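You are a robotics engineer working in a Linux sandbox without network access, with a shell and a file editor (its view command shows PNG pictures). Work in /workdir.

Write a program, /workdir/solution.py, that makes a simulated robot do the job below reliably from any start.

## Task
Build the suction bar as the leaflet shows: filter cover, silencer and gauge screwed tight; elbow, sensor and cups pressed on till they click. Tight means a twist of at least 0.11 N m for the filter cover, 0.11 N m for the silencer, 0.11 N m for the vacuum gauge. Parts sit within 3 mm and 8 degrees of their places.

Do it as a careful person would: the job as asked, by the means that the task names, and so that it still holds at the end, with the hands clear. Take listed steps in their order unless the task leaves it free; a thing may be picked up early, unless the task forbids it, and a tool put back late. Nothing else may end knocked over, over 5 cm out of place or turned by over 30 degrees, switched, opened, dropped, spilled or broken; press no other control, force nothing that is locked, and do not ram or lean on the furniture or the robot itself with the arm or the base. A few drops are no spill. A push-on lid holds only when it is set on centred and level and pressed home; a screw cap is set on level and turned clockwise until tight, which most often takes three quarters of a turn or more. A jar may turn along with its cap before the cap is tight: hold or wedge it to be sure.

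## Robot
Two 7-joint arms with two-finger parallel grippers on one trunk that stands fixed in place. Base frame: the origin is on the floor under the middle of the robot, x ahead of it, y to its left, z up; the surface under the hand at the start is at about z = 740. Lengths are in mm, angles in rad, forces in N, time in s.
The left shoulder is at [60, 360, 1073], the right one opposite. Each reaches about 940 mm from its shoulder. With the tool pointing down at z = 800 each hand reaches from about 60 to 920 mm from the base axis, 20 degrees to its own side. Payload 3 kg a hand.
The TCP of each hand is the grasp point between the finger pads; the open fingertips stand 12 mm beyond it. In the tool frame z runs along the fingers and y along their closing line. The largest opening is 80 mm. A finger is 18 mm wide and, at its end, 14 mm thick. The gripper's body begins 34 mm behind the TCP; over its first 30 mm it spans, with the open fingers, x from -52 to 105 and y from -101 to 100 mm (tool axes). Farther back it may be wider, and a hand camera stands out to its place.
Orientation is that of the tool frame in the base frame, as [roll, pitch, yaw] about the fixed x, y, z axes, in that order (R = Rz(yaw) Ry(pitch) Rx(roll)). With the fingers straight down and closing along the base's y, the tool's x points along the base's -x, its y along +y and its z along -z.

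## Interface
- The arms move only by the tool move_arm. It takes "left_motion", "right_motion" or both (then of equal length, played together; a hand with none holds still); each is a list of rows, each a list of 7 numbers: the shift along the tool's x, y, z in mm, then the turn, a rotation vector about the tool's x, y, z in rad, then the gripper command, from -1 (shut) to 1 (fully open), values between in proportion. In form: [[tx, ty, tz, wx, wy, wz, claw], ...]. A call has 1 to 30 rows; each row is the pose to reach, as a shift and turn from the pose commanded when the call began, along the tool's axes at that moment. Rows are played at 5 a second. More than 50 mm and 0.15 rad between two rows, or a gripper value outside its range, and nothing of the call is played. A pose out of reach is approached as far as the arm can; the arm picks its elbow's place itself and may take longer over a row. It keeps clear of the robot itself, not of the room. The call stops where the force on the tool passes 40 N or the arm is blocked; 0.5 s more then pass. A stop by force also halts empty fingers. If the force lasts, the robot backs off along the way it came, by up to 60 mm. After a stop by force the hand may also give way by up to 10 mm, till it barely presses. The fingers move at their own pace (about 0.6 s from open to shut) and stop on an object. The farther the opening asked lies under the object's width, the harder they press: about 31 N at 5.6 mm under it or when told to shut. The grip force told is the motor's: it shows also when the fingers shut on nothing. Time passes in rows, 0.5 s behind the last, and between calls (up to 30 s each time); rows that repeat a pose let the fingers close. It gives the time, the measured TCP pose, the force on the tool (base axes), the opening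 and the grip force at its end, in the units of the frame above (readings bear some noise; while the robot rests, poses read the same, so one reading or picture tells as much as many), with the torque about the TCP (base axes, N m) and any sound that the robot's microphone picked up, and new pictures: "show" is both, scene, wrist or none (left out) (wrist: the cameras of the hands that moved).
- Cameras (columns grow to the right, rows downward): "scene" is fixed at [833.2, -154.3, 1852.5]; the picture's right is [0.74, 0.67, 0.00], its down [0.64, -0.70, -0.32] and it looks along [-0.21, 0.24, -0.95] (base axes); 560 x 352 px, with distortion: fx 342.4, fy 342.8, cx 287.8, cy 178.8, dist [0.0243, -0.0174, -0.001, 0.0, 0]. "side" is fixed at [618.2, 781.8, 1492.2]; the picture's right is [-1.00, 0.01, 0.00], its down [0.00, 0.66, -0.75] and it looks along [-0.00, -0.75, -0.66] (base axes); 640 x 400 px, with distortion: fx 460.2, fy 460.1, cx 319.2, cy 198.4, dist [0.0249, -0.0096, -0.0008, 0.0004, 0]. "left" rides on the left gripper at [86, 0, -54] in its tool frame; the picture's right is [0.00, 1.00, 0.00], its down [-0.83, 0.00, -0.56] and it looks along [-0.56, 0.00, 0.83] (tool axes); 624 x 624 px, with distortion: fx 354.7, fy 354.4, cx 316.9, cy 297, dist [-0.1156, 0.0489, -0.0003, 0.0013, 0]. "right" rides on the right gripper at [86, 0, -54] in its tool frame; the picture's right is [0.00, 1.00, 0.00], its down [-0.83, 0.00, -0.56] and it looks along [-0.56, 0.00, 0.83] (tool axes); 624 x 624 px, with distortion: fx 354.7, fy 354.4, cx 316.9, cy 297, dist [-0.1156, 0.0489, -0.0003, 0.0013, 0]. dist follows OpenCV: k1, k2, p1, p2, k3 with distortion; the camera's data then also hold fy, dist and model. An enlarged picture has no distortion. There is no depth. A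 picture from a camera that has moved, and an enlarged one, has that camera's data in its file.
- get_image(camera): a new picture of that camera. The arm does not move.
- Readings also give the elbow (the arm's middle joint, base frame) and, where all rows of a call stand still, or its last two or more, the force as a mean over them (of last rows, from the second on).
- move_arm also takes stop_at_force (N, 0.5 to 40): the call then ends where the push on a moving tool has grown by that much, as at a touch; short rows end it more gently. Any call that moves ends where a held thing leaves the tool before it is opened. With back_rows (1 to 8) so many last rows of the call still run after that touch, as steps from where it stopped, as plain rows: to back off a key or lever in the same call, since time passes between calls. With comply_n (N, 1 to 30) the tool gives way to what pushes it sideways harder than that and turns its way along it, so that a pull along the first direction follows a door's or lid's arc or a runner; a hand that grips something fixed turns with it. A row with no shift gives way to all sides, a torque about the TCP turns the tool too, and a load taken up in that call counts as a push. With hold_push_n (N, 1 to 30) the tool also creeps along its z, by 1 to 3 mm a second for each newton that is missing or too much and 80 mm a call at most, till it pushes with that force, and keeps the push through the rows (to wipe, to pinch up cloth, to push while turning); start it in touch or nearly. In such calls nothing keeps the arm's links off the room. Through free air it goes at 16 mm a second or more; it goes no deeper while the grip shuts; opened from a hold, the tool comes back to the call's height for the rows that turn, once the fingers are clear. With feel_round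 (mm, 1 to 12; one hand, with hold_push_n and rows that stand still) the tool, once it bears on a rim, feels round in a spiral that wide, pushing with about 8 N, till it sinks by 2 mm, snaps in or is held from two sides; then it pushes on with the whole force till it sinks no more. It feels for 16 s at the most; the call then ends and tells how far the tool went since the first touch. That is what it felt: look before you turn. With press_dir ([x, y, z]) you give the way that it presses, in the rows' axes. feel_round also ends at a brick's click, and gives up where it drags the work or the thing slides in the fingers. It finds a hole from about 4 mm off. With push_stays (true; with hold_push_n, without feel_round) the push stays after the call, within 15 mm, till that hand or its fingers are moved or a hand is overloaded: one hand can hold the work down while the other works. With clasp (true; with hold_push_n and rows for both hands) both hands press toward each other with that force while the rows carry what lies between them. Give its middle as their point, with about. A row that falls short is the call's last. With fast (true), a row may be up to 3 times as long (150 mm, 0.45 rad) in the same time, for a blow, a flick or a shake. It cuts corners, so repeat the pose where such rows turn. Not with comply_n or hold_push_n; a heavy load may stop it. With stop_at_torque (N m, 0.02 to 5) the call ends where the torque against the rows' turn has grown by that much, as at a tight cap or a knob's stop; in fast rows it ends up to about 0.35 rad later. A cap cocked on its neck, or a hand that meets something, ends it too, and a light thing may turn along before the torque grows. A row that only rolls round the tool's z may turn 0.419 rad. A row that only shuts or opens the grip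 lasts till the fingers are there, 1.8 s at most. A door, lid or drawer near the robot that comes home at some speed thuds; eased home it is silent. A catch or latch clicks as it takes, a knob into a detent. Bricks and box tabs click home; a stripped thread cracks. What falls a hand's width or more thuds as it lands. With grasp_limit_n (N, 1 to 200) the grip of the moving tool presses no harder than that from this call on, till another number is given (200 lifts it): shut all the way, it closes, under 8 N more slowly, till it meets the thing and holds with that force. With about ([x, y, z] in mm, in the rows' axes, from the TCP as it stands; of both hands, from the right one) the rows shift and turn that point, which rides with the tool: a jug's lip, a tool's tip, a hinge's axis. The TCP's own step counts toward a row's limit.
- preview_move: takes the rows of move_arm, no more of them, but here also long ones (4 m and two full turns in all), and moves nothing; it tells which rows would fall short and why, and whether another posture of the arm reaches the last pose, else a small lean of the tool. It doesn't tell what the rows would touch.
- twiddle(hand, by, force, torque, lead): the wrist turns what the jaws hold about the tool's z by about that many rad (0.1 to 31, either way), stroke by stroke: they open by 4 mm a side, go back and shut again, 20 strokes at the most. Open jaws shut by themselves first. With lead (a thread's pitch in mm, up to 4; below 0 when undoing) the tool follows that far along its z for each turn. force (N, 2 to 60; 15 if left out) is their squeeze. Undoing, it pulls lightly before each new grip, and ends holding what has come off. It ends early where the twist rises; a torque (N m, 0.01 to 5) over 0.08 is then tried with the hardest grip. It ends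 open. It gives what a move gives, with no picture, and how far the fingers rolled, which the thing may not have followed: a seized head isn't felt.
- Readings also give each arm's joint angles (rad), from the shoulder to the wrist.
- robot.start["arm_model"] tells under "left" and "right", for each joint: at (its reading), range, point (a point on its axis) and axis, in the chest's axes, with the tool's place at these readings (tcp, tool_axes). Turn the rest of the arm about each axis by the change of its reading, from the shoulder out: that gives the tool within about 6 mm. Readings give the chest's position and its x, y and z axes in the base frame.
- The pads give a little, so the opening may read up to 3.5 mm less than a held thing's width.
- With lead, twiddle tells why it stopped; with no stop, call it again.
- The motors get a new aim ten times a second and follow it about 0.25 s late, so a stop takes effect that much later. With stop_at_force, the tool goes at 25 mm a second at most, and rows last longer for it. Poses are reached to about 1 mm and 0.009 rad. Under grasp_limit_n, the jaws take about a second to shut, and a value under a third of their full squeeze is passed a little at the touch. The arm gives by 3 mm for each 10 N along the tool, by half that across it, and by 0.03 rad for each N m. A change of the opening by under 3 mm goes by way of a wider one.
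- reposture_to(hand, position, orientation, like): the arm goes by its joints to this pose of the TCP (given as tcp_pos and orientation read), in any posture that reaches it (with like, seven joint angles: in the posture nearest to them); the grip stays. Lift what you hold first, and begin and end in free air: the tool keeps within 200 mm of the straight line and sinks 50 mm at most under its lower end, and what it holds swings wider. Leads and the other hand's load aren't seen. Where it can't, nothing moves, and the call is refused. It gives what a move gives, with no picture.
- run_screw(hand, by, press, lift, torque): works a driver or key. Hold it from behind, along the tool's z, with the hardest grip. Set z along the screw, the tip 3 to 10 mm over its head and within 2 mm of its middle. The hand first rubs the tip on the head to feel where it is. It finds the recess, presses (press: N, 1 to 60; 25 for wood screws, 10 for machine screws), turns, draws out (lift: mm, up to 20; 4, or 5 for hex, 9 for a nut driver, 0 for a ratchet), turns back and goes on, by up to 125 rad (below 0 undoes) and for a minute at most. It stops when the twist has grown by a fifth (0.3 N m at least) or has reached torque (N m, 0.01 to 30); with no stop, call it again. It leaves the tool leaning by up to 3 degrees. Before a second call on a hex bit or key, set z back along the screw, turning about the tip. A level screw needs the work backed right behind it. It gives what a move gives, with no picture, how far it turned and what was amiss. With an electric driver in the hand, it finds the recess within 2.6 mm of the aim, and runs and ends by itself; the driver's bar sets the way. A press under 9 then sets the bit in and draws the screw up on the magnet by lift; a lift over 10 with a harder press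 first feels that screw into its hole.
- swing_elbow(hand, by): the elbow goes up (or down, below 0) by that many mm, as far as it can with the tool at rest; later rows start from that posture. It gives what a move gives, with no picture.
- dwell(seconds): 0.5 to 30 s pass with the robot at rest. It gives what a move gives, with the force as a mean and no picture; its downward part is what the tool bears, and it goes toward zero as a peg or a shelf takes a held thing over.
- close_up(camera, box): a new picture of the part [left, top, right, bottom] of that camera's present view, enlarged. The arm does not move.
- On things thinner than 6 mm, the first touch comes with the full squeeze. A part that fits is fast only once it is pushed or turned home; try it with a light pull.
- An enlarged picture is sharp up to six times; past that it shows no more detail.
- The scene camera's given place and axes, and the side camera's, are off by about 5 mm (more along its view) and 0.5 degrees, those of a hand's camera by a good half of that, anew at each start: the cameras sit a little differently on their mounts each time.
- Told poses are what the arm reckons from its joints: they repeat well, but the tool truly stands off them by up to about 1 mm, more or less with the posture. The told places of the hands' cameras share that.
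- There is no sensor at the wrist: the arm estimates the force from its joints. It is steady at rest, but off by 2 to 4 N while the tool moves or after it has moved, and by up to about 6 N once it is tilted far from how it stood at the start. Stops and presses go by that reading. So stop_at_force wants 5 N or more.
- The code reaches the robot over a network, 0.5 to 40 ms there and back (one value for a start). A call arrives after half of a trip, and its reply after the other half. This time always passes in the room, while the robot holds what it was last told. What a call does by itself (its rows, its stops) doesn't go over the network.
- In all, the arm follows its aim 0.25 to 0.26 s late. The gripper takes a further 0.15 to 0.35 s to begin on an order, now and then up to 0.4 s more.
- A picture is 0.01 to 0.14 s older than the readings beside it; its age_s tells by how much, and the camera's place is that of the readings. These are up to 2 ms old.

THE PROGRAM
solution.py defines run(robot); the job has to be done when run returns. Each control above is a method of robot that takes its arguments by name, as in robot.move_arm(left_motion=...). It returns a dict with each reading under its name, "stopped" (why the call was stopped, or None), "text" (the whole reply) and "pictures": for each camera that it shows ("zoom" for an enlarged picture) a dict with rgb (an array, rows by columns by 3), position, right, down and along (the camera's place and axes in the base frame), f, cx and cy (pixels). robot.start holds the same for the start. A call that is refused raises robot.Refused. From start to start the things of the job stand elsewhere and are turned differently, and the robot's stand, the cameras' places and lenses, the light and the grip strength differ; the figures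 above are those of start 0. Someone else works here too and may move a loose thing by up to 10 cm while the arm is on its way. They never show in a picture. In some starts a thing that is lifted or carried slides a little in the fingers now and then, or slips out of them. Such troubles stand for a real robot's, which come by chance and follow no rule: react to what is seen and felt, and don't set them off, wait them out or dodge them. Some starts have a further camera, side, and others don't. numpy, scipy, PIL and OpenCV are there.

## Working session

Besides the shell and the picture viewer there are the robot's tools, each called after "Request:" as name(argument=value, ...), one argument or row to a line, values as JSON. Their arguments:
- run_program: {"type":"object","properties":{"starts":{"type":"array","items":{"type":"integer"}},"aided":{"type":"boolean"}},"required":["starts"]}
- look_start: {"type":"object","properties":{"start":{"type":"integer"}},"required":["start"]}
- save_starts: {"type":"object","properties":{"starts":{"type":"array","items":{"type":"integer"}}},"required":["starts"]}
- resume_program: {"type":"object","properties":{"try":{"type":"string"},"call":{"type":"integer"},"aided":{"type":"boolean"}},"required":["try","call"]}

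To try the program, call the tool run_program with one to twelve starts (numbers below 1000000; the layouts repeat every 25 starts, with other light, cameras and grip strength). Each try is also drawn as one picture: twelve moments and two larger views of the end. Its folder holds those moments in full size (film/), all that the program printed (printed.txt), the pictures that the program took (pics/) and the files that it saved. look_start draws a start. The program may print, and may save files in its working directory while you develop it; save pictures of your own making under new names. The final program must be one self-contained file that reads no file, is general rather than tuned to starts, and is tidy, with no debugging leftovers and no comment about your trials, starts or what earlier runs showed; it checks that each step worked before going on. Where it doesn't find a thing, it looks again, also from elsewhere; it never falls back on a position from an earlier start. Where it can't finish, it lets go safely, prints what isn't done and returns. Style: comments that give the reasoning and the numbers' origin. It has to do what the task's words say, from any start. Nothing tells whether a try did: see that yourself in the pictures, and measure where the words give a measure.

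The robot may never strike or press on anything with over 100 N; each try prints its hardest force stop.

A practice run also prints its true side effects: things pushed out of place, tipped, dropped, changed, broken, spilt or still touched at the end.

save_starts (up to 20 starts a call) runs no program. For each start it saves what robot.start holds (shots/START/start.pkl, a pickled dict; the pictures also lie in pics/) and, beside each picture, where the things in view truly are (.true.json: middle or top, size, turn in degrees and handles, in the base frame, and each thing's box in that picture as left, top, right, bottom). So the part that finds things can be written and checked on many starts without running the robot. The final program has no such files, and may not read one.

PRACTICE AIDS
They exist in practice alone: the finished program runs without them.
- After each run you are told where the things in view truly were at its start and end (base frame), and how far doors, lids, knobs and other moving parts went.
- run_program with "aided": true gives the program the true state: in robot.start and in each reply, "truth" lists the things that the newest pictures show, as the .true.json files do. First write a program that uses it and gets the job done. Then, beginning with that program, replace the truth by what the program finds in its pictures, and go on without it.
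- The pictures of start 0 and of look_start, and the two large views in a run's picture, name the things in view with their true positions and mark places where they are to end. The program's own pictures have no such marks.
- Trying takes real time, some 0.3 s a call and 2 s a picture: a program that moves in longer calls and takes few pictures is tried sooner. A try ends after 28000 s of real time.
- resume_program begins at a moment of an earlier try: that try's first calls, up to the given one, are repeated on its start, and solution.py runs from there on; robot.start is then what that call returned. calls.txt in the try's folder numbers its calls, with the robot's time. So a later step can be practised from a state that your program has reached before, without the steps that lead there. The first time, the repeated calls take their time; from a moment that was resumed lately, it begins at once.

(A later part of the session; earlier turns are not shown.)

Request:
run_program(
  starts=[1,5,9,13,16,22],
  aided=true,
)

```text
start 1: the program ran to its end; ended at 30 s after 23 calls; force stops 0; side effects: none; picture: runs/010_start1/film.png
truly, at the start (base frame, mm): coil spring middle [748.0, 339.0, 763.0], turned -76.0 degrees; brass bush middle [761.0, 289.0, 757.0], turned -76.0 degrees; coil spring middle [793.0, 350.0, 763.0], turned -76.0 degrees; brass bush middle [806.0, 300.0, 757.0], turned -76.0 degrees; coil spring middle [837.0, 362.0, 763.0], turned -76.0 degrees; brass bush middle [850.0, 311.0, 757.0], turned -76.0 degrees; coil spring middle [882.0, 373.0, 763.0], turned -76.0 degrees; brass bush middle [895.0, 323.0, 757.0], turned -76.0 degrees; white filter middle [652.0, 218.0, 761.0], turned -97.0 degrees; ejector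 cartridge middle [638.0, 99.0, 766.0], turned -97.0 degrees; suction cup middle [754.0, -227.0, 765.0], turned -77.0 degrees; suction cup middle [842.0, -207.0, 765.0], turned -77.0 degrees; suction cup middle [771.0, -303.0, 765.0], turned -77.0 degrees; suction cup middle [859.0, -283.0, 765.0], turned -77.0 degrees; air elbow middle [660.0, 283.0, 763.0], turned -97.0 degrees; filter cover middle [645.0, 158.0, 769.0], turned -97.0 degrees
truly, at the end (base frame, mm): coil spring middle [748.0, 339.0, 763.0], turned -76.0 degrees; brass bush middle [761.0, 289.0, 757.0], turned -76.0 degrees; coil spring middle [793.0, 350.0, 763.0], turned -76.0 degrees; brass bush middle [806.0, 300.0, 757.0], turned -76.0 degrees; coil spring middle [837.0, 362.0, 763.0], turned -76.0 degrees; brass bush middle [850.0, 311.0, 757.0], turned -76.0 degrees; coil spring middle [882.0, 373.0, 763.0], turned -76.0 degrees; brass bush middle [895.0, 323.0, 757.0], turned -76.0 degrees; white filter middle [652.0, 218.0, 761.0], turned -97.0 degrees; ejector cartridge middle [638.0, 99.0, 766.0], turned -97.0 degrees; suction cup middle [754.0, -227.0, 765.0], turned -77.0 degrees; suction cup middle [842.0, -207.0, 765.0], turned -77.0 degrees; suction cup middle [771.0, -303.0, 765.0], turned -77.0 degrees; suction cup middle [859.0, -283.0, 765.0], turned -77.0 degrees; air elbow middle [660.0, 283.0, 763.0], turned -97.0 degrees; filter cover middle [645.0, 158.0, 769.0], turned -97.0 degrees

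start 5: the program ran to its end; ended at 26 s after 23 calls; force stops 0; side effects: none; picture: runs/010_start5/film.png
truly, at the start (base frame, mm): coil spring middle [667.0, 433.0, 763.0], turned -122.0 degrees; brass bush middle [640.0, 389.0, 757.0], turned -122.0 degrees; coil spring middle [706.0, 408.0, 763.0], turned -122.0 degrees; brass bush middle [679.0, 364.0, 757.0], turned -122.0 degrees; coil spring middle [745.0, 384.0, 763.0], turned -122.0 degrees; brass bush middle [717.0, 340.0, 757.0], turned -122.0 degrees; coil spring middle [784.0, 359.0, 763.0], turned -122.0 degrees; brass bush middle [756.0, 315.0, 757.0], turned -122.0 degrees; white filter middle [686.0, 165.0, 761.0], turned -109.0 degrees; ejector cartridge middle [646.0, 51.0, 766.0], turned -109.0 degrees; suction cup middle [829.0, -242.0, 765.0], turned -90.0 degrees; suction cup middle [919.0, -243.0, 765.0], turned -90.0 degrees; suction cup middle [828.0, -320.0, 765.0], turned -90.0 degrees; suction cup middle [918.0, -321.0, 765.0], turned -90.0 degrees; air elbow middle [708.0, 227.0, 763.0], turned -109.0 degrees; filter cover middle [666.0, 108.0, 769.0], turned -109.0 degrees
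truly, at the end (base frame, mm): coil spring middle [667.0, 433.0, 763.0], turned -122.0 degrees; brass bush middle [640.0, 389.0, 757.0], turned -122.0 degrees; coil spring middle [706.0, 408.0, 763.0], turned -122.0 degrees; brass bush middle [679.0, 364.0, 757.0], turned -122.0 degrees; coil spring middle [745.0, 384.0, 763.0], turned -122.0 degrees; brass bush middle [717.0, 340.0, 757.0], turned -122.0 degrees; coil spring middle [784.0, 359.0, 763.0], turned -122.0 degrees; brass bush middle [756.0, 315.0, 757.0], turned -122.0 degrees; white filter middle [686.0, 165.0, 761.0], turned -109.0 degrees; ejector cartridge middle [646.0, 51.0, 766.0], turned -109.0 degrees; suction cup middle [829.0, -242.0, 765.0], turned -90.0 degrees; suction cup middle [919.0, -243.0, 765.0], turned -90.0 degrees; suction cup middle [828.0, -320.0, 765.0], turned -90.0 degrees; suction cup middle [918.0, -321.0, 765.0], turned -90.0 degrees; air elbow middle [708.0, 227.0, 763.0], turned -109.0 degrees; filter cover middle [666.0, 108.0, 769.0], turned -109.0 degrees

start 9: the program ran to its end; ended at 27 s after 23 calls; force stops 0; side effects: none; picture: runs/010_start9/film.png
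truly, at the start (base frame, mm): coil spring middle [667.0, 421.0, 763.0], turned -109.0 degrees; brass bush middle [650.0, 372.0, 757.0], turned -109.0 degrees; coil spring middle [711.0, 406.0, 763.0], turned -109.0 degrees; brass bush middle [693.0, 357.0, 757.0], turned -109.0 degrees; coil spring middle [754.0, 391.0, 763.0], turned -109.0 degrees; brass bush middle [737.0, 342.0, 757.0], turned -109.0 degrees; coil spring middle [797.0, 376.0, 763.0], turned -109.0 degrees; brass bush middle [780.0, 326.0, 757.0], turned -109.0 degrees; white filter middle [712.0, 178.0, 761.0], turned -92.0 degrees; ejector cartridge middle [709.0, 58.0, 766.0], turned -92.0 degrees; suction cup middle [781.0, -219.0, 765.0], turned -91.0 degrees; suction cup middle [871.0, -221.0, 765.0], turned -91.0 degrees; suction cup middle [780.0, -297.0, 765.0], turned -91.0 degrees; suction cup middle [870.0, -299.0, 765.0], turned -91.0 degrees; air elbow middle [714.0, 244.0, 763.0], turned -92.0 degrees; filter cover middle [710.0, 118.0, 769.0], turned -92.0 degrees
truly, at the end (base frame, mm): coil spring middle [667.0, 421.0, 763.0], turned -109.0 degrees; brass bush middle [650.0, 372.0, 757.0], turned -109.0 degrees; coil spring middle [711.0, 406.0, 763.0], turned -109.0 degrees; brass bush middle [693.0, 357.0, 757.0], turned -109.0 degrees; coil spring middle [754.0, 391.0, 763.0], turned -109.0 degrees; brass bush middle [737.0, 342.0, 757.0], turned -109.0 degrees; coil spring middle [797.0, 376.0, 763.0], turned -109.0 degrees; brass bush middle [780.0, 326.0, 757.0], turned -109.0 degrees; white filter middle [712.0, 178.0, 761.0], turned -92.0 degrees; ejector cartridge middle [709.0, 58.0, 766.0], turned -92.0 degrees; suction cup middle [781.0, -219.0, 765.0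], turned -91.0 degrees; suction cup middle [871.0, -221.0, 765.0], turned -91.0 degrees; suction cup middle [780.0, -297.0, 765.0], turned -91.0 degrees; suction cup middle [870.0, -299.0, 765.0], turned -91.0 degrees; air elbow middle [714.0, 244.0, 763.0], turned -92.0 degrees; filter cover middle [710.0, 118.0, 769.0], turned -92.0 degrees

start 13: the program ran to its end; ended at 26 s after 23 calls; force stops 0; side effects: none; picture: runs/010_start13/film.png
truly, at the start (base frame, mm): coil spring middle [623.0, 376.0, 763.0], turned -113.0 degrees; brass bush middle [603.0, 328.0, 757.0], turned -113.0 degrees; coil spring middle [665.0, 358.0, 763.0], turned -113.0 degrees; brass bush middle [645.0, 310.0, 757.0], turned -113.0 degrees; coil spring middle [708.0, 340.0, 763.0], turned -113.0 degrees; brass bush middle [688.0, 292.0, 757.0], turned -113.0 degrees; coil spring middle [750.0, 322.0, 763.0], turned -113.0 degrees; brass bush middle [730.0, 274.0, 757.0], turned -113.0 degrees; white filter middle [654.0, 63.0, 761.0], turned -87.0 degrees; ejector cartridge middle [659.0, -57.0, 766.0], turned -87.0 degrees; suction cup middle [791.0, -261.0, 765.0], turned -98.0 degrees; suction cup middle [880.0, -275.0, 765.0], turned -98.0 degrees; suction cup middle [779.0, -339.0, 765.0], turned -98.0 degrees; suction cup middle [868.0, -352.0, 765.0], turned -98.0 degrees; air elbow middle [651.0, 129.0, 763.0], turned -87.0 degrees; filter cover middle [656.0, 3.0, 769.0], turned -87.0 degrees
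truly, at the end (base frame, mm): coil spring middle [623.0, 376.0, 763.0], turned -113.0 degrees; brass bush middle [603.0, 328.0, 757.0], turned -113.0 degrees; coil spring middle [665.0, 358.0, 763.0], turned -113.0 degrees; brass bush middle [645.0, 310.0, 757.0], turned -113.0 degrees; coil spring middle [708.0, 340.0, 763.0], turned -113.0 degrees; brass bush middle [688.0, 292.0, 757.0], turned -113.0 degrees; coil spring middle [750.0, 322.0, 763.0], turned -113.0 degrees; brass bush middle [730.0, 274.0, 757.0], turned -113.0 degrees; white filter middle [654.0, 63.0, 761.0], turned -87.0 degrees; ejector cartridge middle [659.0, -57.0, 766.0], turned -87.0 degrees; suction cup middle [791.0, -261.0, 765.0], turned -98.0 degrees; suction cup middle [880.0, -275.0, 765.0], turned -98.0 degrees; suction cup middle [779.0, -339.0, 765.0], turned -98.0 degrees; suction cup middle [868.0, -352.0, 765.0], turned -98.0 degrees; air elbow middle [651.0, 129.0, 763.0], turned -87.0 degrees; filter cover middle [656.0, 3.0, 769.0], turned -87.0 degrees

start 16: the program ran to its end; ended at 27 s after 23 calls; force stops 0; side effects: none; picture: runs/010_start16/film.png
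truly, at the start (base frame, mm): coil spring middle [611.0, 371.0, 763.0], turned -87.0 degrees; brass bush middle [614.0, 320.0, 757.0], turned -87.0 degrees; coil spring middle [657.0, 374.0, 763.0], turned -87.0 degrees; brass bush middle [660.0, 322.0, 757.0], turned -87.0 degrees; coil spring middle [703.0, 377.0, 763.0], turned -87.0 degrees; brass bush middle [706.0, 325.0, 757.0], turned -87.0 degrees; coil spring middle [749.0, 379.0, 763.0], turned -87.0 degrees; brass bush middle [752.0, 327.0, 757.0], turned -87.0 degrees; white filter middle [630.0, 171.0, 761.0], turned -76.0 degrees; ejector cartridge middle [659.0, 55.0, 766.0], turned -76.0 degrees; suction cup middle [838.0, -263.0, 765.0], turned -88.0 degrees; suction cup middle [928.0, -260.0, 765.0], turned -88.0 degrees; suction cup middle [841.0, -341.0, 765.0], turned -88.0 degrees; suction cup middle [931.0, -338.0, 765.0], turned -88.0 degrees; air elbow middle [615.0, 235.0, 763.0], turned -76.0 degrees; filter cover middle [645.0, 113.0, 769.0], turned -76.0 degrees
truly, at the end (base frame, mm): coil spring middle [611.0, 371.0, 763.0], turned -87.0 degrees; brass bush middle [614.0, 320.0, 757.0], turned -87.0 degrees; coil spring middle [657.0, 374.0, 763.0], turned -87.0 degrees; brass bush middle [660.0, 322.0, 757.0], turned -87.0 degrees; coil spring middle [703.0, 377.0, 763.0], turned -87.0 degrees; brass bush middle [706.0, 325.0, 757.0], turned -87.0 degrees; coil spring middle [749.0, 379.0, 763.0], turned -87.0 degrees; brass bush middle [752.0, 327.0, 757.0], turned -87.0 degrees; white filter middle [630.0, 171.0, 761.0], turned -76.0 degrees; ejector cartridge middle [659.0, 55.0, 766.0], turned -76.0 degrees; suction cup middle [838.0, -263.0, 765.0], turned -88.0 degrees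; suction cup middle [928.0, -260.0, 765.0], turned -88.0 degrees; suction cup middle [841.0, -341.0, 765.0], turned -88.0 degrees; suction cup middle [931.0, -338.0, 765.0], turned -88.0 degrees; air elbow middle [615.0, 235.0, 763.0], turned -76.0 degrees; filter cover middle [645.0, 113.0, 769.0], turned -76.0 degrees

start 22: the program ran to its end; ended at 26 s after 23 calls; force stops 0; side effects: none; picture: runs/010_start22/film.png
truly, at the start (base frame, mm): coil spring middle [723.0, 378.0, 763.0], turned -79.0 degrees; brass bush middle [733.0, 327.0, 757.0], turned -79.0 degrees; coil spring middle [768.0, 387.0, 763.0], turned -79.0 degrees; brass bush middle [778.0, 336.0, 757.0], turned -79.0 degrees; coil spring middle [813.0, 395.0, 763.0], turned -79.0 degrees; brass bush middle [823.0, 344.0, 757.0], turned -79.0 degrees; coil spring middle [859.0, 404.0, 763.0], turned -79.0 degrees; brass bush middle [869.0, 353.0, 757.0], turned -79.0 degrees; white filter middle [692.0, 163.0, 761.0], turned -98.0 degrees; ejector cartridge middle [675.0, 44.0, 766.0], turned -98.0 degrees; suction cup middle [710.0, -282.0, 765.0], turned -53.0 degrees; suction cup middle [782.0, -228.0, 765.0], turned -53.0 degrees; suction cup middle [757.0, -344.0, 765.0], turned -53.0 degrees; suction cup middle [829.0, -290.0, 765.0], turned -53.0 degrees; air elbow middle [701.0, 228.0, 763.0], turned -98.0 degrees; filter cover middle [683.0, 103.0, 769.0], turned -98.0 degrees
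truly, at the end (base frame, mm): coil spring middle [723.0, 378.0, 763.0], turned -79.0 degrees; brass bush middle [733.0, 327.0, 757.0], turned -79.0 degrees; coil spring middle [768.0, 387.0, 763.0], turned -79.0 degrees; brass bush middle [778.0, 336.0, 757.0], turned -79.0 degrees; coil spring middle [813.0, 395.0, 763.0], turned -79.0 degrees; brass bush middle [823.0, 344.0, 757.0], turned -79.0 degrees; coil spring middle [859.0, 404.0, 763.0], turned -79.0 degrees; brass bush middle [869.0, 353.0, 757.0], turned -79.0 degrees; white filter middle [692.0, 163.0, 761.0], turned -98.0 degrees; ejector cartridge middle [675.0, 44.0, 766.0], turned -98.0 degrees; suction cup middle [710.0, -282.0, 765.0], turned -53.0 degrees; suction cup middle [782.0, -228.0, 765.0], turned -53.0 degrees; suction cup middle [757.0, -344.0, 765.0], turned -53.0 degrees; suction cup middle [829.0, -290.0, 765.0], turned -53.0 degrees; air elbow middle [701.0, 228.0, 763.0], turned -98.0 degrees; filter cover middle [683.0, 103.0, 769.0], turned -98.0 degrees
```

```bash
cd /workdir; ls -l --time-style=full-iso runs/*/printed.txt | tail -6
```

```text
-rw-r--r-- 1 agent agent    0 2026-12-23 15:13:57.293448354 +0000 runs/010_start1/printed.txt
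-rw-r--r-- 1 agent agent    0 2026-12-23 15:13:23.449791667 +0000 runs/010_start13/printed.txt
-rw-r--r-- 1 agent agent    0 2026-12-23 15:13:24.049158516 +0000 runs/010_start16/printed.txt
-rw-r--r-- 1 agent agent    0 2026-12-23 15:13:22.648376890 +0000 runs/010_start22/printed.txt
-rw-r--r-- 1 agent agent    0 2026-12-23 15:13:57.681790130 +0000 runs/010_start5/printed.txt
-rw-r--r-- 1 agent agent    0 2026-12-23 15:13:23.023239346 +0000 runs/010_start9/printed.txt
```

```bash
cd /workdir && ls -la src tmp runs | head -100 && cat src/a_geom.py
```

```text
runs:
total 60
drwxr-xr-x 15 agent agent 4096 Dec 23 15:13 .
drwxr-xr-x  8 agent agent 4096 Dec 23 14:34 ..
drwxr-xr-x  4 agent agent 4096 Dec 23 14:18 003_start0
drwxr-xr-x  4 agent agent 4096 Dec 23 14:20 004_start0
drwxr-xr-x  4 agent agent 4096 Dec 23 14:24 005_start0
drwxr-xr-x  4 agent agent 4096 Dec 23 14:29 006_start0
drwxr-xr-x  4 agent agent 4096 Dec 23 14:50 007_start0
drwxr-xr-x  4 agent agent 4096 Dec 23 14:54 008_start0
drwxr-xr-x  4 agent agent 4096 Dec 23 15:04 009_start0
drwxr-xr-x  4 agent agent 4096 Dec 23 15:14 010_start1
drwxr-xr-x  4 agent agent 4096 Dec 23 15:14 010_start13
drwxr-xr-x  4 agent agent 4096 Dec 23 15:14 010_start16
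drwxr-xr-x  4 agent agent 4096 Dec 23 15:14 010_start22
drwxr-xr-x  4 agent agent 4096 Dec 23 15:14 010_start5
drwxr-xr-x  4 agent agent 4096 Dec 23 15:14 010_start9

src:
total 44
drwxr-xr-x 2 agent agent  4096 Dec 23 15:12 .
drwxr-xr-x 8 agent agent  4096 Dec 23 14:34 ..
-rw-r--r-- 1 agent agent  7153 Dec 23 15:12 a_geom.py
-rw-r--r-- 1 agent agent  7026 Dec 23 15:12 b_models.py
-rw-r--r-- 1 agent agent 11722 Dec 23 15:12 c_vision.py
-rw-r--r-- 1 agent agent  7675 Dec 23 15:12 d_hand.py

tmp:
total 11964
drwxr-xr-x 2 agent agent    4096 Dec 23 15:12 .
drwxr-xr-x 8 agent agent    4096 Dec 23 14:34 ..
-rw-r--r-- 1 agent agent 1600689 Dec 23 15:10 a.png
-rw-r--r-- 1 agent agent 1161729 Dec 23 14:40 b.png
-rw-r--r-- 1 agent agent    4311 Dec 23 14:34 ba.py
-rw-r--r-- 1 agent agent     779 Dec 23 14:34 ba1.py
-rw-r--r-- 1 agent agent    2101 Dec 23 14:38 ba2.py
-rw-r--r-- 1 agent agent    4131 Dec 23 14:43 ba3.py
-rw-r--r-- 1 agent agent    1214 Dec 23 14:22 barpos.py
-rw-r--r-- 1 agent agent 2003124 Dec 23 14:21 c.png
-rw-r--r-- 1 agent agent    2288 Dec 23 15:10 col.py
-rw-r--r-- 1 agent agent     963 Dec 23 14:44 exp1.py
-rw-r--r-- 1 agent agent    1035 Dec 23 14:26 g.py
-rw-r--r-- 1 agent agent    5061 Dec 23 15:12 geom_old.py
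-rw-r--r-- 1 agent agent     557 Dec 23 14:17 lay.py
-rw-r--r-- 1 agent agent    1706 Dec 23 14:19 lib0.py
-rw-r--r-- 1 agent agent 2702198 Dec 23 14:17 m0.png
-rw-r--r-- 1 agent agent 2577769 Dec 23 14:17 m1.png
-rw-r--r-- 1 agent agent 2109261 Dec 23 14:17 m2.png
-rw-r--r-- 1 agent agent     707 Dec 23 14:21 mg.py
-rw-r--r-- 1 agent agent     718 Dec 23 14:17 mont.py
-rw-r--r-- 1 agent agent     870 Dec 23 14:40 spr.py
-rw-r--r-- 1 agent agent    1102 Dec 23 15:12 survey0.py
-rw-r--r-- 1 agent agent    2382 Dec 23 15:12 vis0.py
import itertools
from dataclasses import dataclass

import cv2
import numpy as np
from scipy.optimize import least_squares
from scipy.spatial.transform import Rotation

UP = np.array([0.0, 0.0, 1.0])


class Trouble(Exception):
    """A step did not give what it should; the message says what was seen or felt."""


# ------------------------------------------------------------------ geometry

def pose(position=(0, 0, 0), turn=(0, 0, 0)):
    """4 x 4 transform from a position and a rotation vector or matrix."""
    T = np.eye(4)
    turn = np.array(turn, float)
    T[:3, :3] = turn if turn.ndim == 2 else Rotation.from_rotvec(turn).as_matrix()
    T[:3, 3] = position
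    return T


def apply(T, points):
    return np.asarray(points, float) @ T[:3, :3].T + T[:3, 3]


def inverse(T):
    return np.linalg.inv(T)


def spin(angle):
    return pose(turn=angle * UP)


def rotvec(T):
    return Rotation.from_matrix(T[:3, :3]).as_rotvec()


def bearing(v):
    return np.arctan2(v[..., 1], v[..., 0])


def slant(T):
    """Angle between a pose's z axis and the vertical."""
    return float(np.arccos(np.clip(T[2, 2], -1, 1)))


def wrap(angle, period=2 * np.pi):
    return (angle + period / 2) % period - period / 2


def norm(v):
    return np.linalg.norm(v, axis=-1)


def around(count):
    return np.arange(count) * 2 * np.pi / count


def span(half, step):
    return np.arange(-int(half / step), int(half / step) + 1) * float(step)


def grid(*axes):
    return np.stack(np.meshgrid(*axes, indexing="ij"), -1).reshape(-1, len(axes)).astype(float)


def circle(r, z, at=(0, 0), angles=np.linspace(0, 2 * np.pi, 73)):
    angles = np.asarray(angles, float)
    return np.c_[at[0] + r * np.cos(angles), at[1] + r * np.sin(angles), z + 0 * angles]


def along(line, step):
    """Points about step apart on a polyline, and its directions there."""
    legs = np.diff(line, axis=0)
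    lengths = norm(legs)
    ends = np.cumsum(lengths)
    count = max(2, int(ends[-1] / step))
    way = (np.arange(count) + 0.5) * ends[-1] / count
    leg = np.searchsorted(ends, way)
    directions = legs[leg] / lengths[leg, None]
    return np.asarray(line)[leg + 1] - directions * (ends[leg] - way)[:, None], directions


class Shape:
    """A thing as a camera sees it: edges to look for, and solids that hide edges."""

    def __init__(self, wires=(), walls=(), cones=(), boxes=()):
        self.wires = list(wires)  # polyline and radius: 0 is a sharp edge, more a rounded one
        self.walls = list(walls)  # upright cones whose outline shows: x, y, z0, r0, z1, r1
        self.cones = list(cones)  # solid, given like walls
        self.boxes = list(boxes)  # solid: lowest corner, highest corner

    def __add__(self, other):
        return Shape(**{name: own + vars(other)[name] for name, own in vars(self).items()})

    def edges(self, eye, step):
        """Points about step apart on all edges as seen from eye, and their directions."""
        edges = []
        for line, radius in self.wires:
            points, directions = along(line, step)
            aside = np.cross(directions, eye - points)
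            aside /= norm(aside)[:, None] + 1e-9
            edges += [(points + r * aside, directions) for r in {-radius, radius}]
        for x, y, z0, r0, z1, r1 in self.walls:
            # The outline runs where the line of sight grazes the cone.
            toward = eye[:2] - (x, y)
            cosine = (r0 + (r1 - r0) * (eye[2] - z0) / (z1 - z0)) / (norm(toward) + 1e-9)
            if abs(cosine) < 1:
                angles = bearing(toward) + np.arccos(cosine) * np.array([-1, 1])
                edges += [along(line, step) for line in
                          zip(circle(r0, z0, (x, y), angles), circle(r1, z1, (x, y), angles))]
        return [np.vstack(column) for column in zip(*edges)]

    def hides(self, points, eye, grow):
        """Which points have one of the solids, grown by so much, between them and eye."""
        ray = eye - points
        ray[np.abs(ray) < 1e-9] = 1e-9
        hidden = np.zeros(len(points), bool)
        for low, high in self.boxes:
            a = (np.subtract(low, grow) - points) / ray
            b = (np.add(high, grow) - points) / ray
            hidden |= np.minimum(a, b).max(1).clip(0) < np.maximum(a, b).min(1).clip(None, 1)
        for x, y, z0, r0, z1, r1 in self.cones:
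            a = (z0 - grow - points[:, 2]) / ray[:, 2]
            b = (z1 + grow - points[:, 2]) / ray[:, 2]
            t0, t1 = np.minimum(a, b).clip(0), np.maximum(a, b).clip(None, 1)
            # Between the end planes, (distance from the axis)^2 - radius^2 is a parabola in t.
            slope = (r1 - r0) / (z1 - z0)
            r, dr = r0 + grow + slope * (points[:, 2] - z0), slope * ray[:, 2]
            off = points[:, :2] - (x, y)
            A = (ray[:, :2] ** 2).sum(1) - dr ** 2
            B = (ray[:, :2] * off).sum(1) - r * dr
            C = (off ** 2).sum(1) - r ** 2
            t = np.array([t0, t1, np.clip(-B / np.maximum(A, 1e-9), t0, t1)])
            hidden |= (t0 < t1) & ((A * t * t + 2 * B * t + C).min(0) < 0)
        return hidden

    def cloud(self, step):
        """Points about step apart all over the thing, for keeping clear of it."""
        points = [along(line, step)[0] + radius * UP for line, radius in self.wires]
        for x, y, z0, r0, z1, r1 in self.cones:
            angles = around(max(8, int(2 * np.pi * max(r0, r1) / step)))
            points += [circle(r0 + t * (r1 - r0), z0 + t * (z1 - z0), (x, y), angles)
                       for t in np.linspace(1, 0, 1 + int((z1 - z0) / step), endpoint=False)]
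        for low, high in self.boxes:
            sides = [np.linspace(a, b, 2 + int((b - a) / step / 2)) for a, b in zip(low, high)]
            points.append(grid(sides[0], sides[1], high[2:]))
        return np.vstack(points)


def wire(line, radius=0.0):
    return Shape(wires=[(np.array(line, float), radius)])


def turned(*profile, at=(0, 0), rings):
    """A turned body from its (radius, height) profile; rings numbers the corners that show."""
    cones = [(*at, z0, r0, z1, r1) for (r0, z0), (r1, z1) in zip(profile, profile[1:]) if z1 > z0]
    return Shape(wires=[(circle(*profile[i], at), 0.0) for i in rings], cones=cones,
                 walls=[cone for cone in cones if cone[4] - cone[2] > 3.5])


def rectangle(half_x, half_y, z, at=(0, 0)):
    return [(at[0] + i * half_x, at[1] + j * half_y, z)
            for i, j in ((-1, -1), (1, -1), (1, 1), (-1, 1), (-1, -1))]


def hexagon(r, z, at):
    return wire(circle(r, z, at, np.linspace(0, 2 * np.pi, 7)))


def block(half_x, half_y, z0, z1, at=(0, 0)):
    return Shape(boxes=[((at[0] - half_x, at[1] - half_y, z0), (at[0] + half_x, at[1] + half_y, z1))])


def rounded_block(half_x, half_y, height, r):
    """A block on z = 0 whose twelve edges are rounded with radius r."""
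    x, y = half_x - r, half_y - r
    low, high = rectangle(x, y, r), rectangle(x, y, height - r)
    solid = block(half_x, y, r, height - r) + block(x, half_y, r, height - r) + block(x, y, 0, height)
    return sum((wire(line, r) for line in (low, high, *zip(low[:4], high[:4]))), solid)
```

```bash
cd /workdir && cat src/b_models.py
```

```text
# ---------------------------------------------------------------- the things
# Sizes are those of the kit, in mm, measured in enlarged pictures. A part's frame has its
# origin in the middle of its foot. The bar's lies on the table under its middle, with x from
# the row of ports to the row of stems and y toward the air port.

TABLE = 740.0  # height of the table as the task gives it; the bar's pose refines it
TRAY = 8.0     # thickness of the trays

STEMS = [(24, 90.5 * (1.5 - i)) for i in range(4)]  # "4 x 90.5" is printed on the bar
AIR_PORT, FILTER_PORT, EJECTOR_PORT, GAUGE_PORT, SENSOR_PORT = (
    (-22, y) for y in (150, 82, 0, -82, -150))
BAR_SIZE = (100, 360, 30)
BAR = sum(
    (turned((4.96, 34), (4.96, 91.65), (3.63, 93), at=at, rings=[1, 2]) + hexagon(11.1, 34, at)
     for at in STEMS),
    rounded_block(BAR_SIZE[0] / 2, BAR_SIZE[1] / 2, BAR_SIZE[2], 2)
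    + turned((4, 30), (4, 40), (3, 41), at=AIR_PORT, rings=[0, 1, 2])
    + turned((14.1, 30), (14.1, 38.5), (4, 40), (4, 53), (3, 54), at=FILTER_PORT, rings=[3, 4])
    + turned((10.8, 30), (10.8, 47), (9.8, 48), at=EJECTOR_PORT, rings=[1])
    + turned((5, 33), (5, 42), (4, 44), at=GAUGE_PORT, rings=[2]) + hexagon(8.06, 33, GAUGE_PORT)
    + wire(rectangle(14.36, 18.3, 36.65, SENSOR_PORT)) + wire(rectangle(14.36, 18.3, 30, SENSOR_PORT))
    + block(14.36, 18.3, 30, 36.65, SENSOR_PORT))

# Ranges of log(red / green), log(blue / green) and the brightest channel, all relative to the
# table in the same picture, which takes out the camera's cast and exposure.
COLOURS = {
    "red": ((0.45, 1.5), (-0.3, 0.15), (0.15, 1.3)),
    "brass": ((0.13, 0.4), (-1.2, -0.4), (0.2, 1.2)),
    "orange": ((0.42, 0.9), (-2.2, -0.5), (0.35, 1.7)),
    "yellow": ((0.02, 0.16), (-2.8, -0.9), (0.45, 1.7)),
    "blue": ((-1.4, -0.3), (0.3, 1.1), (0.2, 1.4)),
    "pale blue": ((-0.32, -0.08), (0.08, 0.28), (0.36, 1.1)),
    "black": ((-0.15, 0.15), (-0.2, 0.15), (0.01, 0.34)),
    "grey": ((-0.06, 0.08), (-0.12, 0.06), (0.3, 0.95)),
    "white": ((-0.04, 0.06), (-0.1, 0.03), (0.62, 2.0)),
    "hole": ((-0.3, 0.8), (-1.5, 0.2), (0.01, 0.6)),
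}


def side(colour, r, *heights):
    """A patch of colour on the side of a round part that faces the camera."""
    return colour, "side", np.vstack([circle(r, z, angles=(-0.7, 0, 0.7)) for z in heights])


def top(colour, r, z):
    """A ring of colour that shows from above."""
    return colour, "top", circle(r, z, angles=around(6))


@dataclass(eq=False)
class Kind:
    """A kind of part: what it looks like and where the fingers can hold it."""
    name: str
    shape: Shape
    radius: float
    height: float
    patches: list         # its colours, the most telling one first
    grips: tuple          # heights at which to pinch it, the best one first
    flats: tuple = ()     # unless it is round: (bearing of the closing line, width, middle) of a pinch
    looks: int = 1        # how many turns about its axis must be tried to match its edges
    period: float = 2 * np.pi  # the turn after which it is the same again
    reversible: bool = False   # both ends are alike

    def middle(self, T):
        return apply(T, self.height / 2 * UP)


def spring_shape():
    """Eight turns of 2 mm wire at a pitch of 4 mm, the end turns closed."""
    turns = np.linspace(0, 8, 8 * 24 + 1)
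    coil = circle(7.2, np.interp(turns, [0, 1, 7, 8], [1, 3, 27, 29]), angles=2 * np.pi * turns)
    return wire(coil, 1.0) + Shape(cones=[(0, 0, 0, 6.3, 27, 6.3)])


def elbow_shape():
    """The spout points along y, as the leaflet shows it on the bar."""
    collar = circle(7, 20)[:, [0, 2, 1]] + 22 * UP
    return (turned((7.9, 0), (7.9, 13), (7.9, 26.8), (6, 30), rings=[0, 1, 3])
            + wire([(0, 8, 22), (0, 17, 22)], 6.5) + wire(collar) + block(4.6, 6.5, 17.4, 26.6, (0, 13)))


SPRING = Kind("spring", spring_shape(), 8.2, 30, [side("grey", 7, 8, 15, 22)], (24.5, 27), looks=12,
              reversible=True)
BUSH = Kind("bush", turned((10, 0), (10, 18), rings=[0, 1]), 10, 18,
            [side("brass", 10, 5, 13), top("brass", 8, 18), top("hole", 1.5, 18)], (13, 15),
            reversible=True)
FILTER = Kind("filter", turned((10, 0), (10, 26), rings=[0, 1]) + wire(circle(4.8, 26)), 10, 26,
              [side("white", 10, 6, 13, 20), top("white", 7.5, 26), top("hole", 1, 26)], (19, 22),
              reversible=True)
CARTRIDGE = Kind("ejector cartridge",  # its lowest 12 mm are hidden both in its holder and in the bar
                 turned((6, 12), (6, 28.25), (6, 30), (6, 34.5), (4.8, 36), rings=[1, 2, 4])
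                 + Shape(cones=[(0, 0, 0, 6, 12, 6)]), 6, 36,
                 [side("orange", 6, 20, 25), top("orange", 3, 36)], (28.5, 31))
COVER = Kind("filter cover",
             turned((18.4, 0), (18.4, 11.75), (17.5, 11.75), (17.5, 40.9), rings=[0, 2, 3]), 17.5, 42,
             [side("pale blue", 17.5, 26, 35), top("pale blue", 10, 42), side("black", 18.4, 5)], (33, 36))
SILENCER = Kind("silencer",
                turned((14.9, 0), (14.9, 35.85), (13, 38), rings=[0, 1]) + wire(circle(10, 38.15)), 15, 38,
                [side("black", 15, 8, 18, 28), top("grey", 6, 38), top("black", 12.5, 38)], (28, 31))
GAUGE = Kind("gauge",
             turned((9, 0), (9, 14), (20, 14.9), (20, 30.9), (17.8, 32.2), rings=[0, 2, 3, 4]), 20, 32,
             [top("white", 10, 32), top("hole", 0.5, 33), side("grey", 20, 23)], (28,))
SENSOR = Kind("sensor", rounded_block(11, 15, 31.8, 1.5) + wire(rectangle(8, 12, 32.05)), 15, 32,
              [side("yellow", 11, 8, 16), top("black", 5.5, 32)], (23, 26, 29),
              flats=((np.pi / 2, 30, 0), (0, 22, 0)), looks=12, period=np.pi)
ELBOW = Kind("elbow", elbow_shape(), 8, 30,
             [side("brass", 8, 3, 8), side("black", 7, 26), ("blue", "fixed", np.array([(0, 19, 26.5)]))],
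             (22, 25, 27.5), flats=((0, 16, 0), (np.pi / 2, 28, 6)), looks=24)
CUP = Kind("cup",
           turned((11, 0), (11, 15), (19.9, 18.9), (13, 22), (26, 32.9), (26, 34.9), rings=[0, 2, 4, 5]),
           26, 35, [side("blue", 12, 20, 30), top("blue", 22, 34)], (33,))


@dataclass(eq=False)
class Seat:
    """Where a part belongs on the bar; heights are those of the part's foot."""
    kind: Kind
    at: tuple
    entry: float       # where it begins to pass over, or into, what is there
    home: float        # where it ends
    joint: str = "slide"
    lead: float = 0.0  # pitch of its thread


THREAD_TURNS = 3  # each of the three threads is this many turns long

# The leaflet's steps 2 to 8, in its order.
SEATS = [
    *(Seat(SPRING, at, 93, 34) for at in STEMS),
    *(Seat(BUSH, at, 93, 64) for at in STEMS),
    Seat(FILTER, FILTER_PORT, 54, 40), Seat(CARTRIDGE, EJECTOR_PORT, 48, 30),
    Seat(COVER, FILTER_PORT, 66, 30, "screw", 1.5), Seat(SILENCER, EJECTOR_PORT, 66, 38, "screw", 1.5),
    Seat(GAUGE, GAUGE_PORT, 44, 33, "screw", 1.0),
    Seat(SENSOR, SENSOR_PORT, 37, 30, "click"), Seat(ELBOW, AIR_PORT, 41, 30, "click"),
    *(Seat(CUP, at, 93, 82.5, "click") for at in reversed(STEMS)),
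]
```

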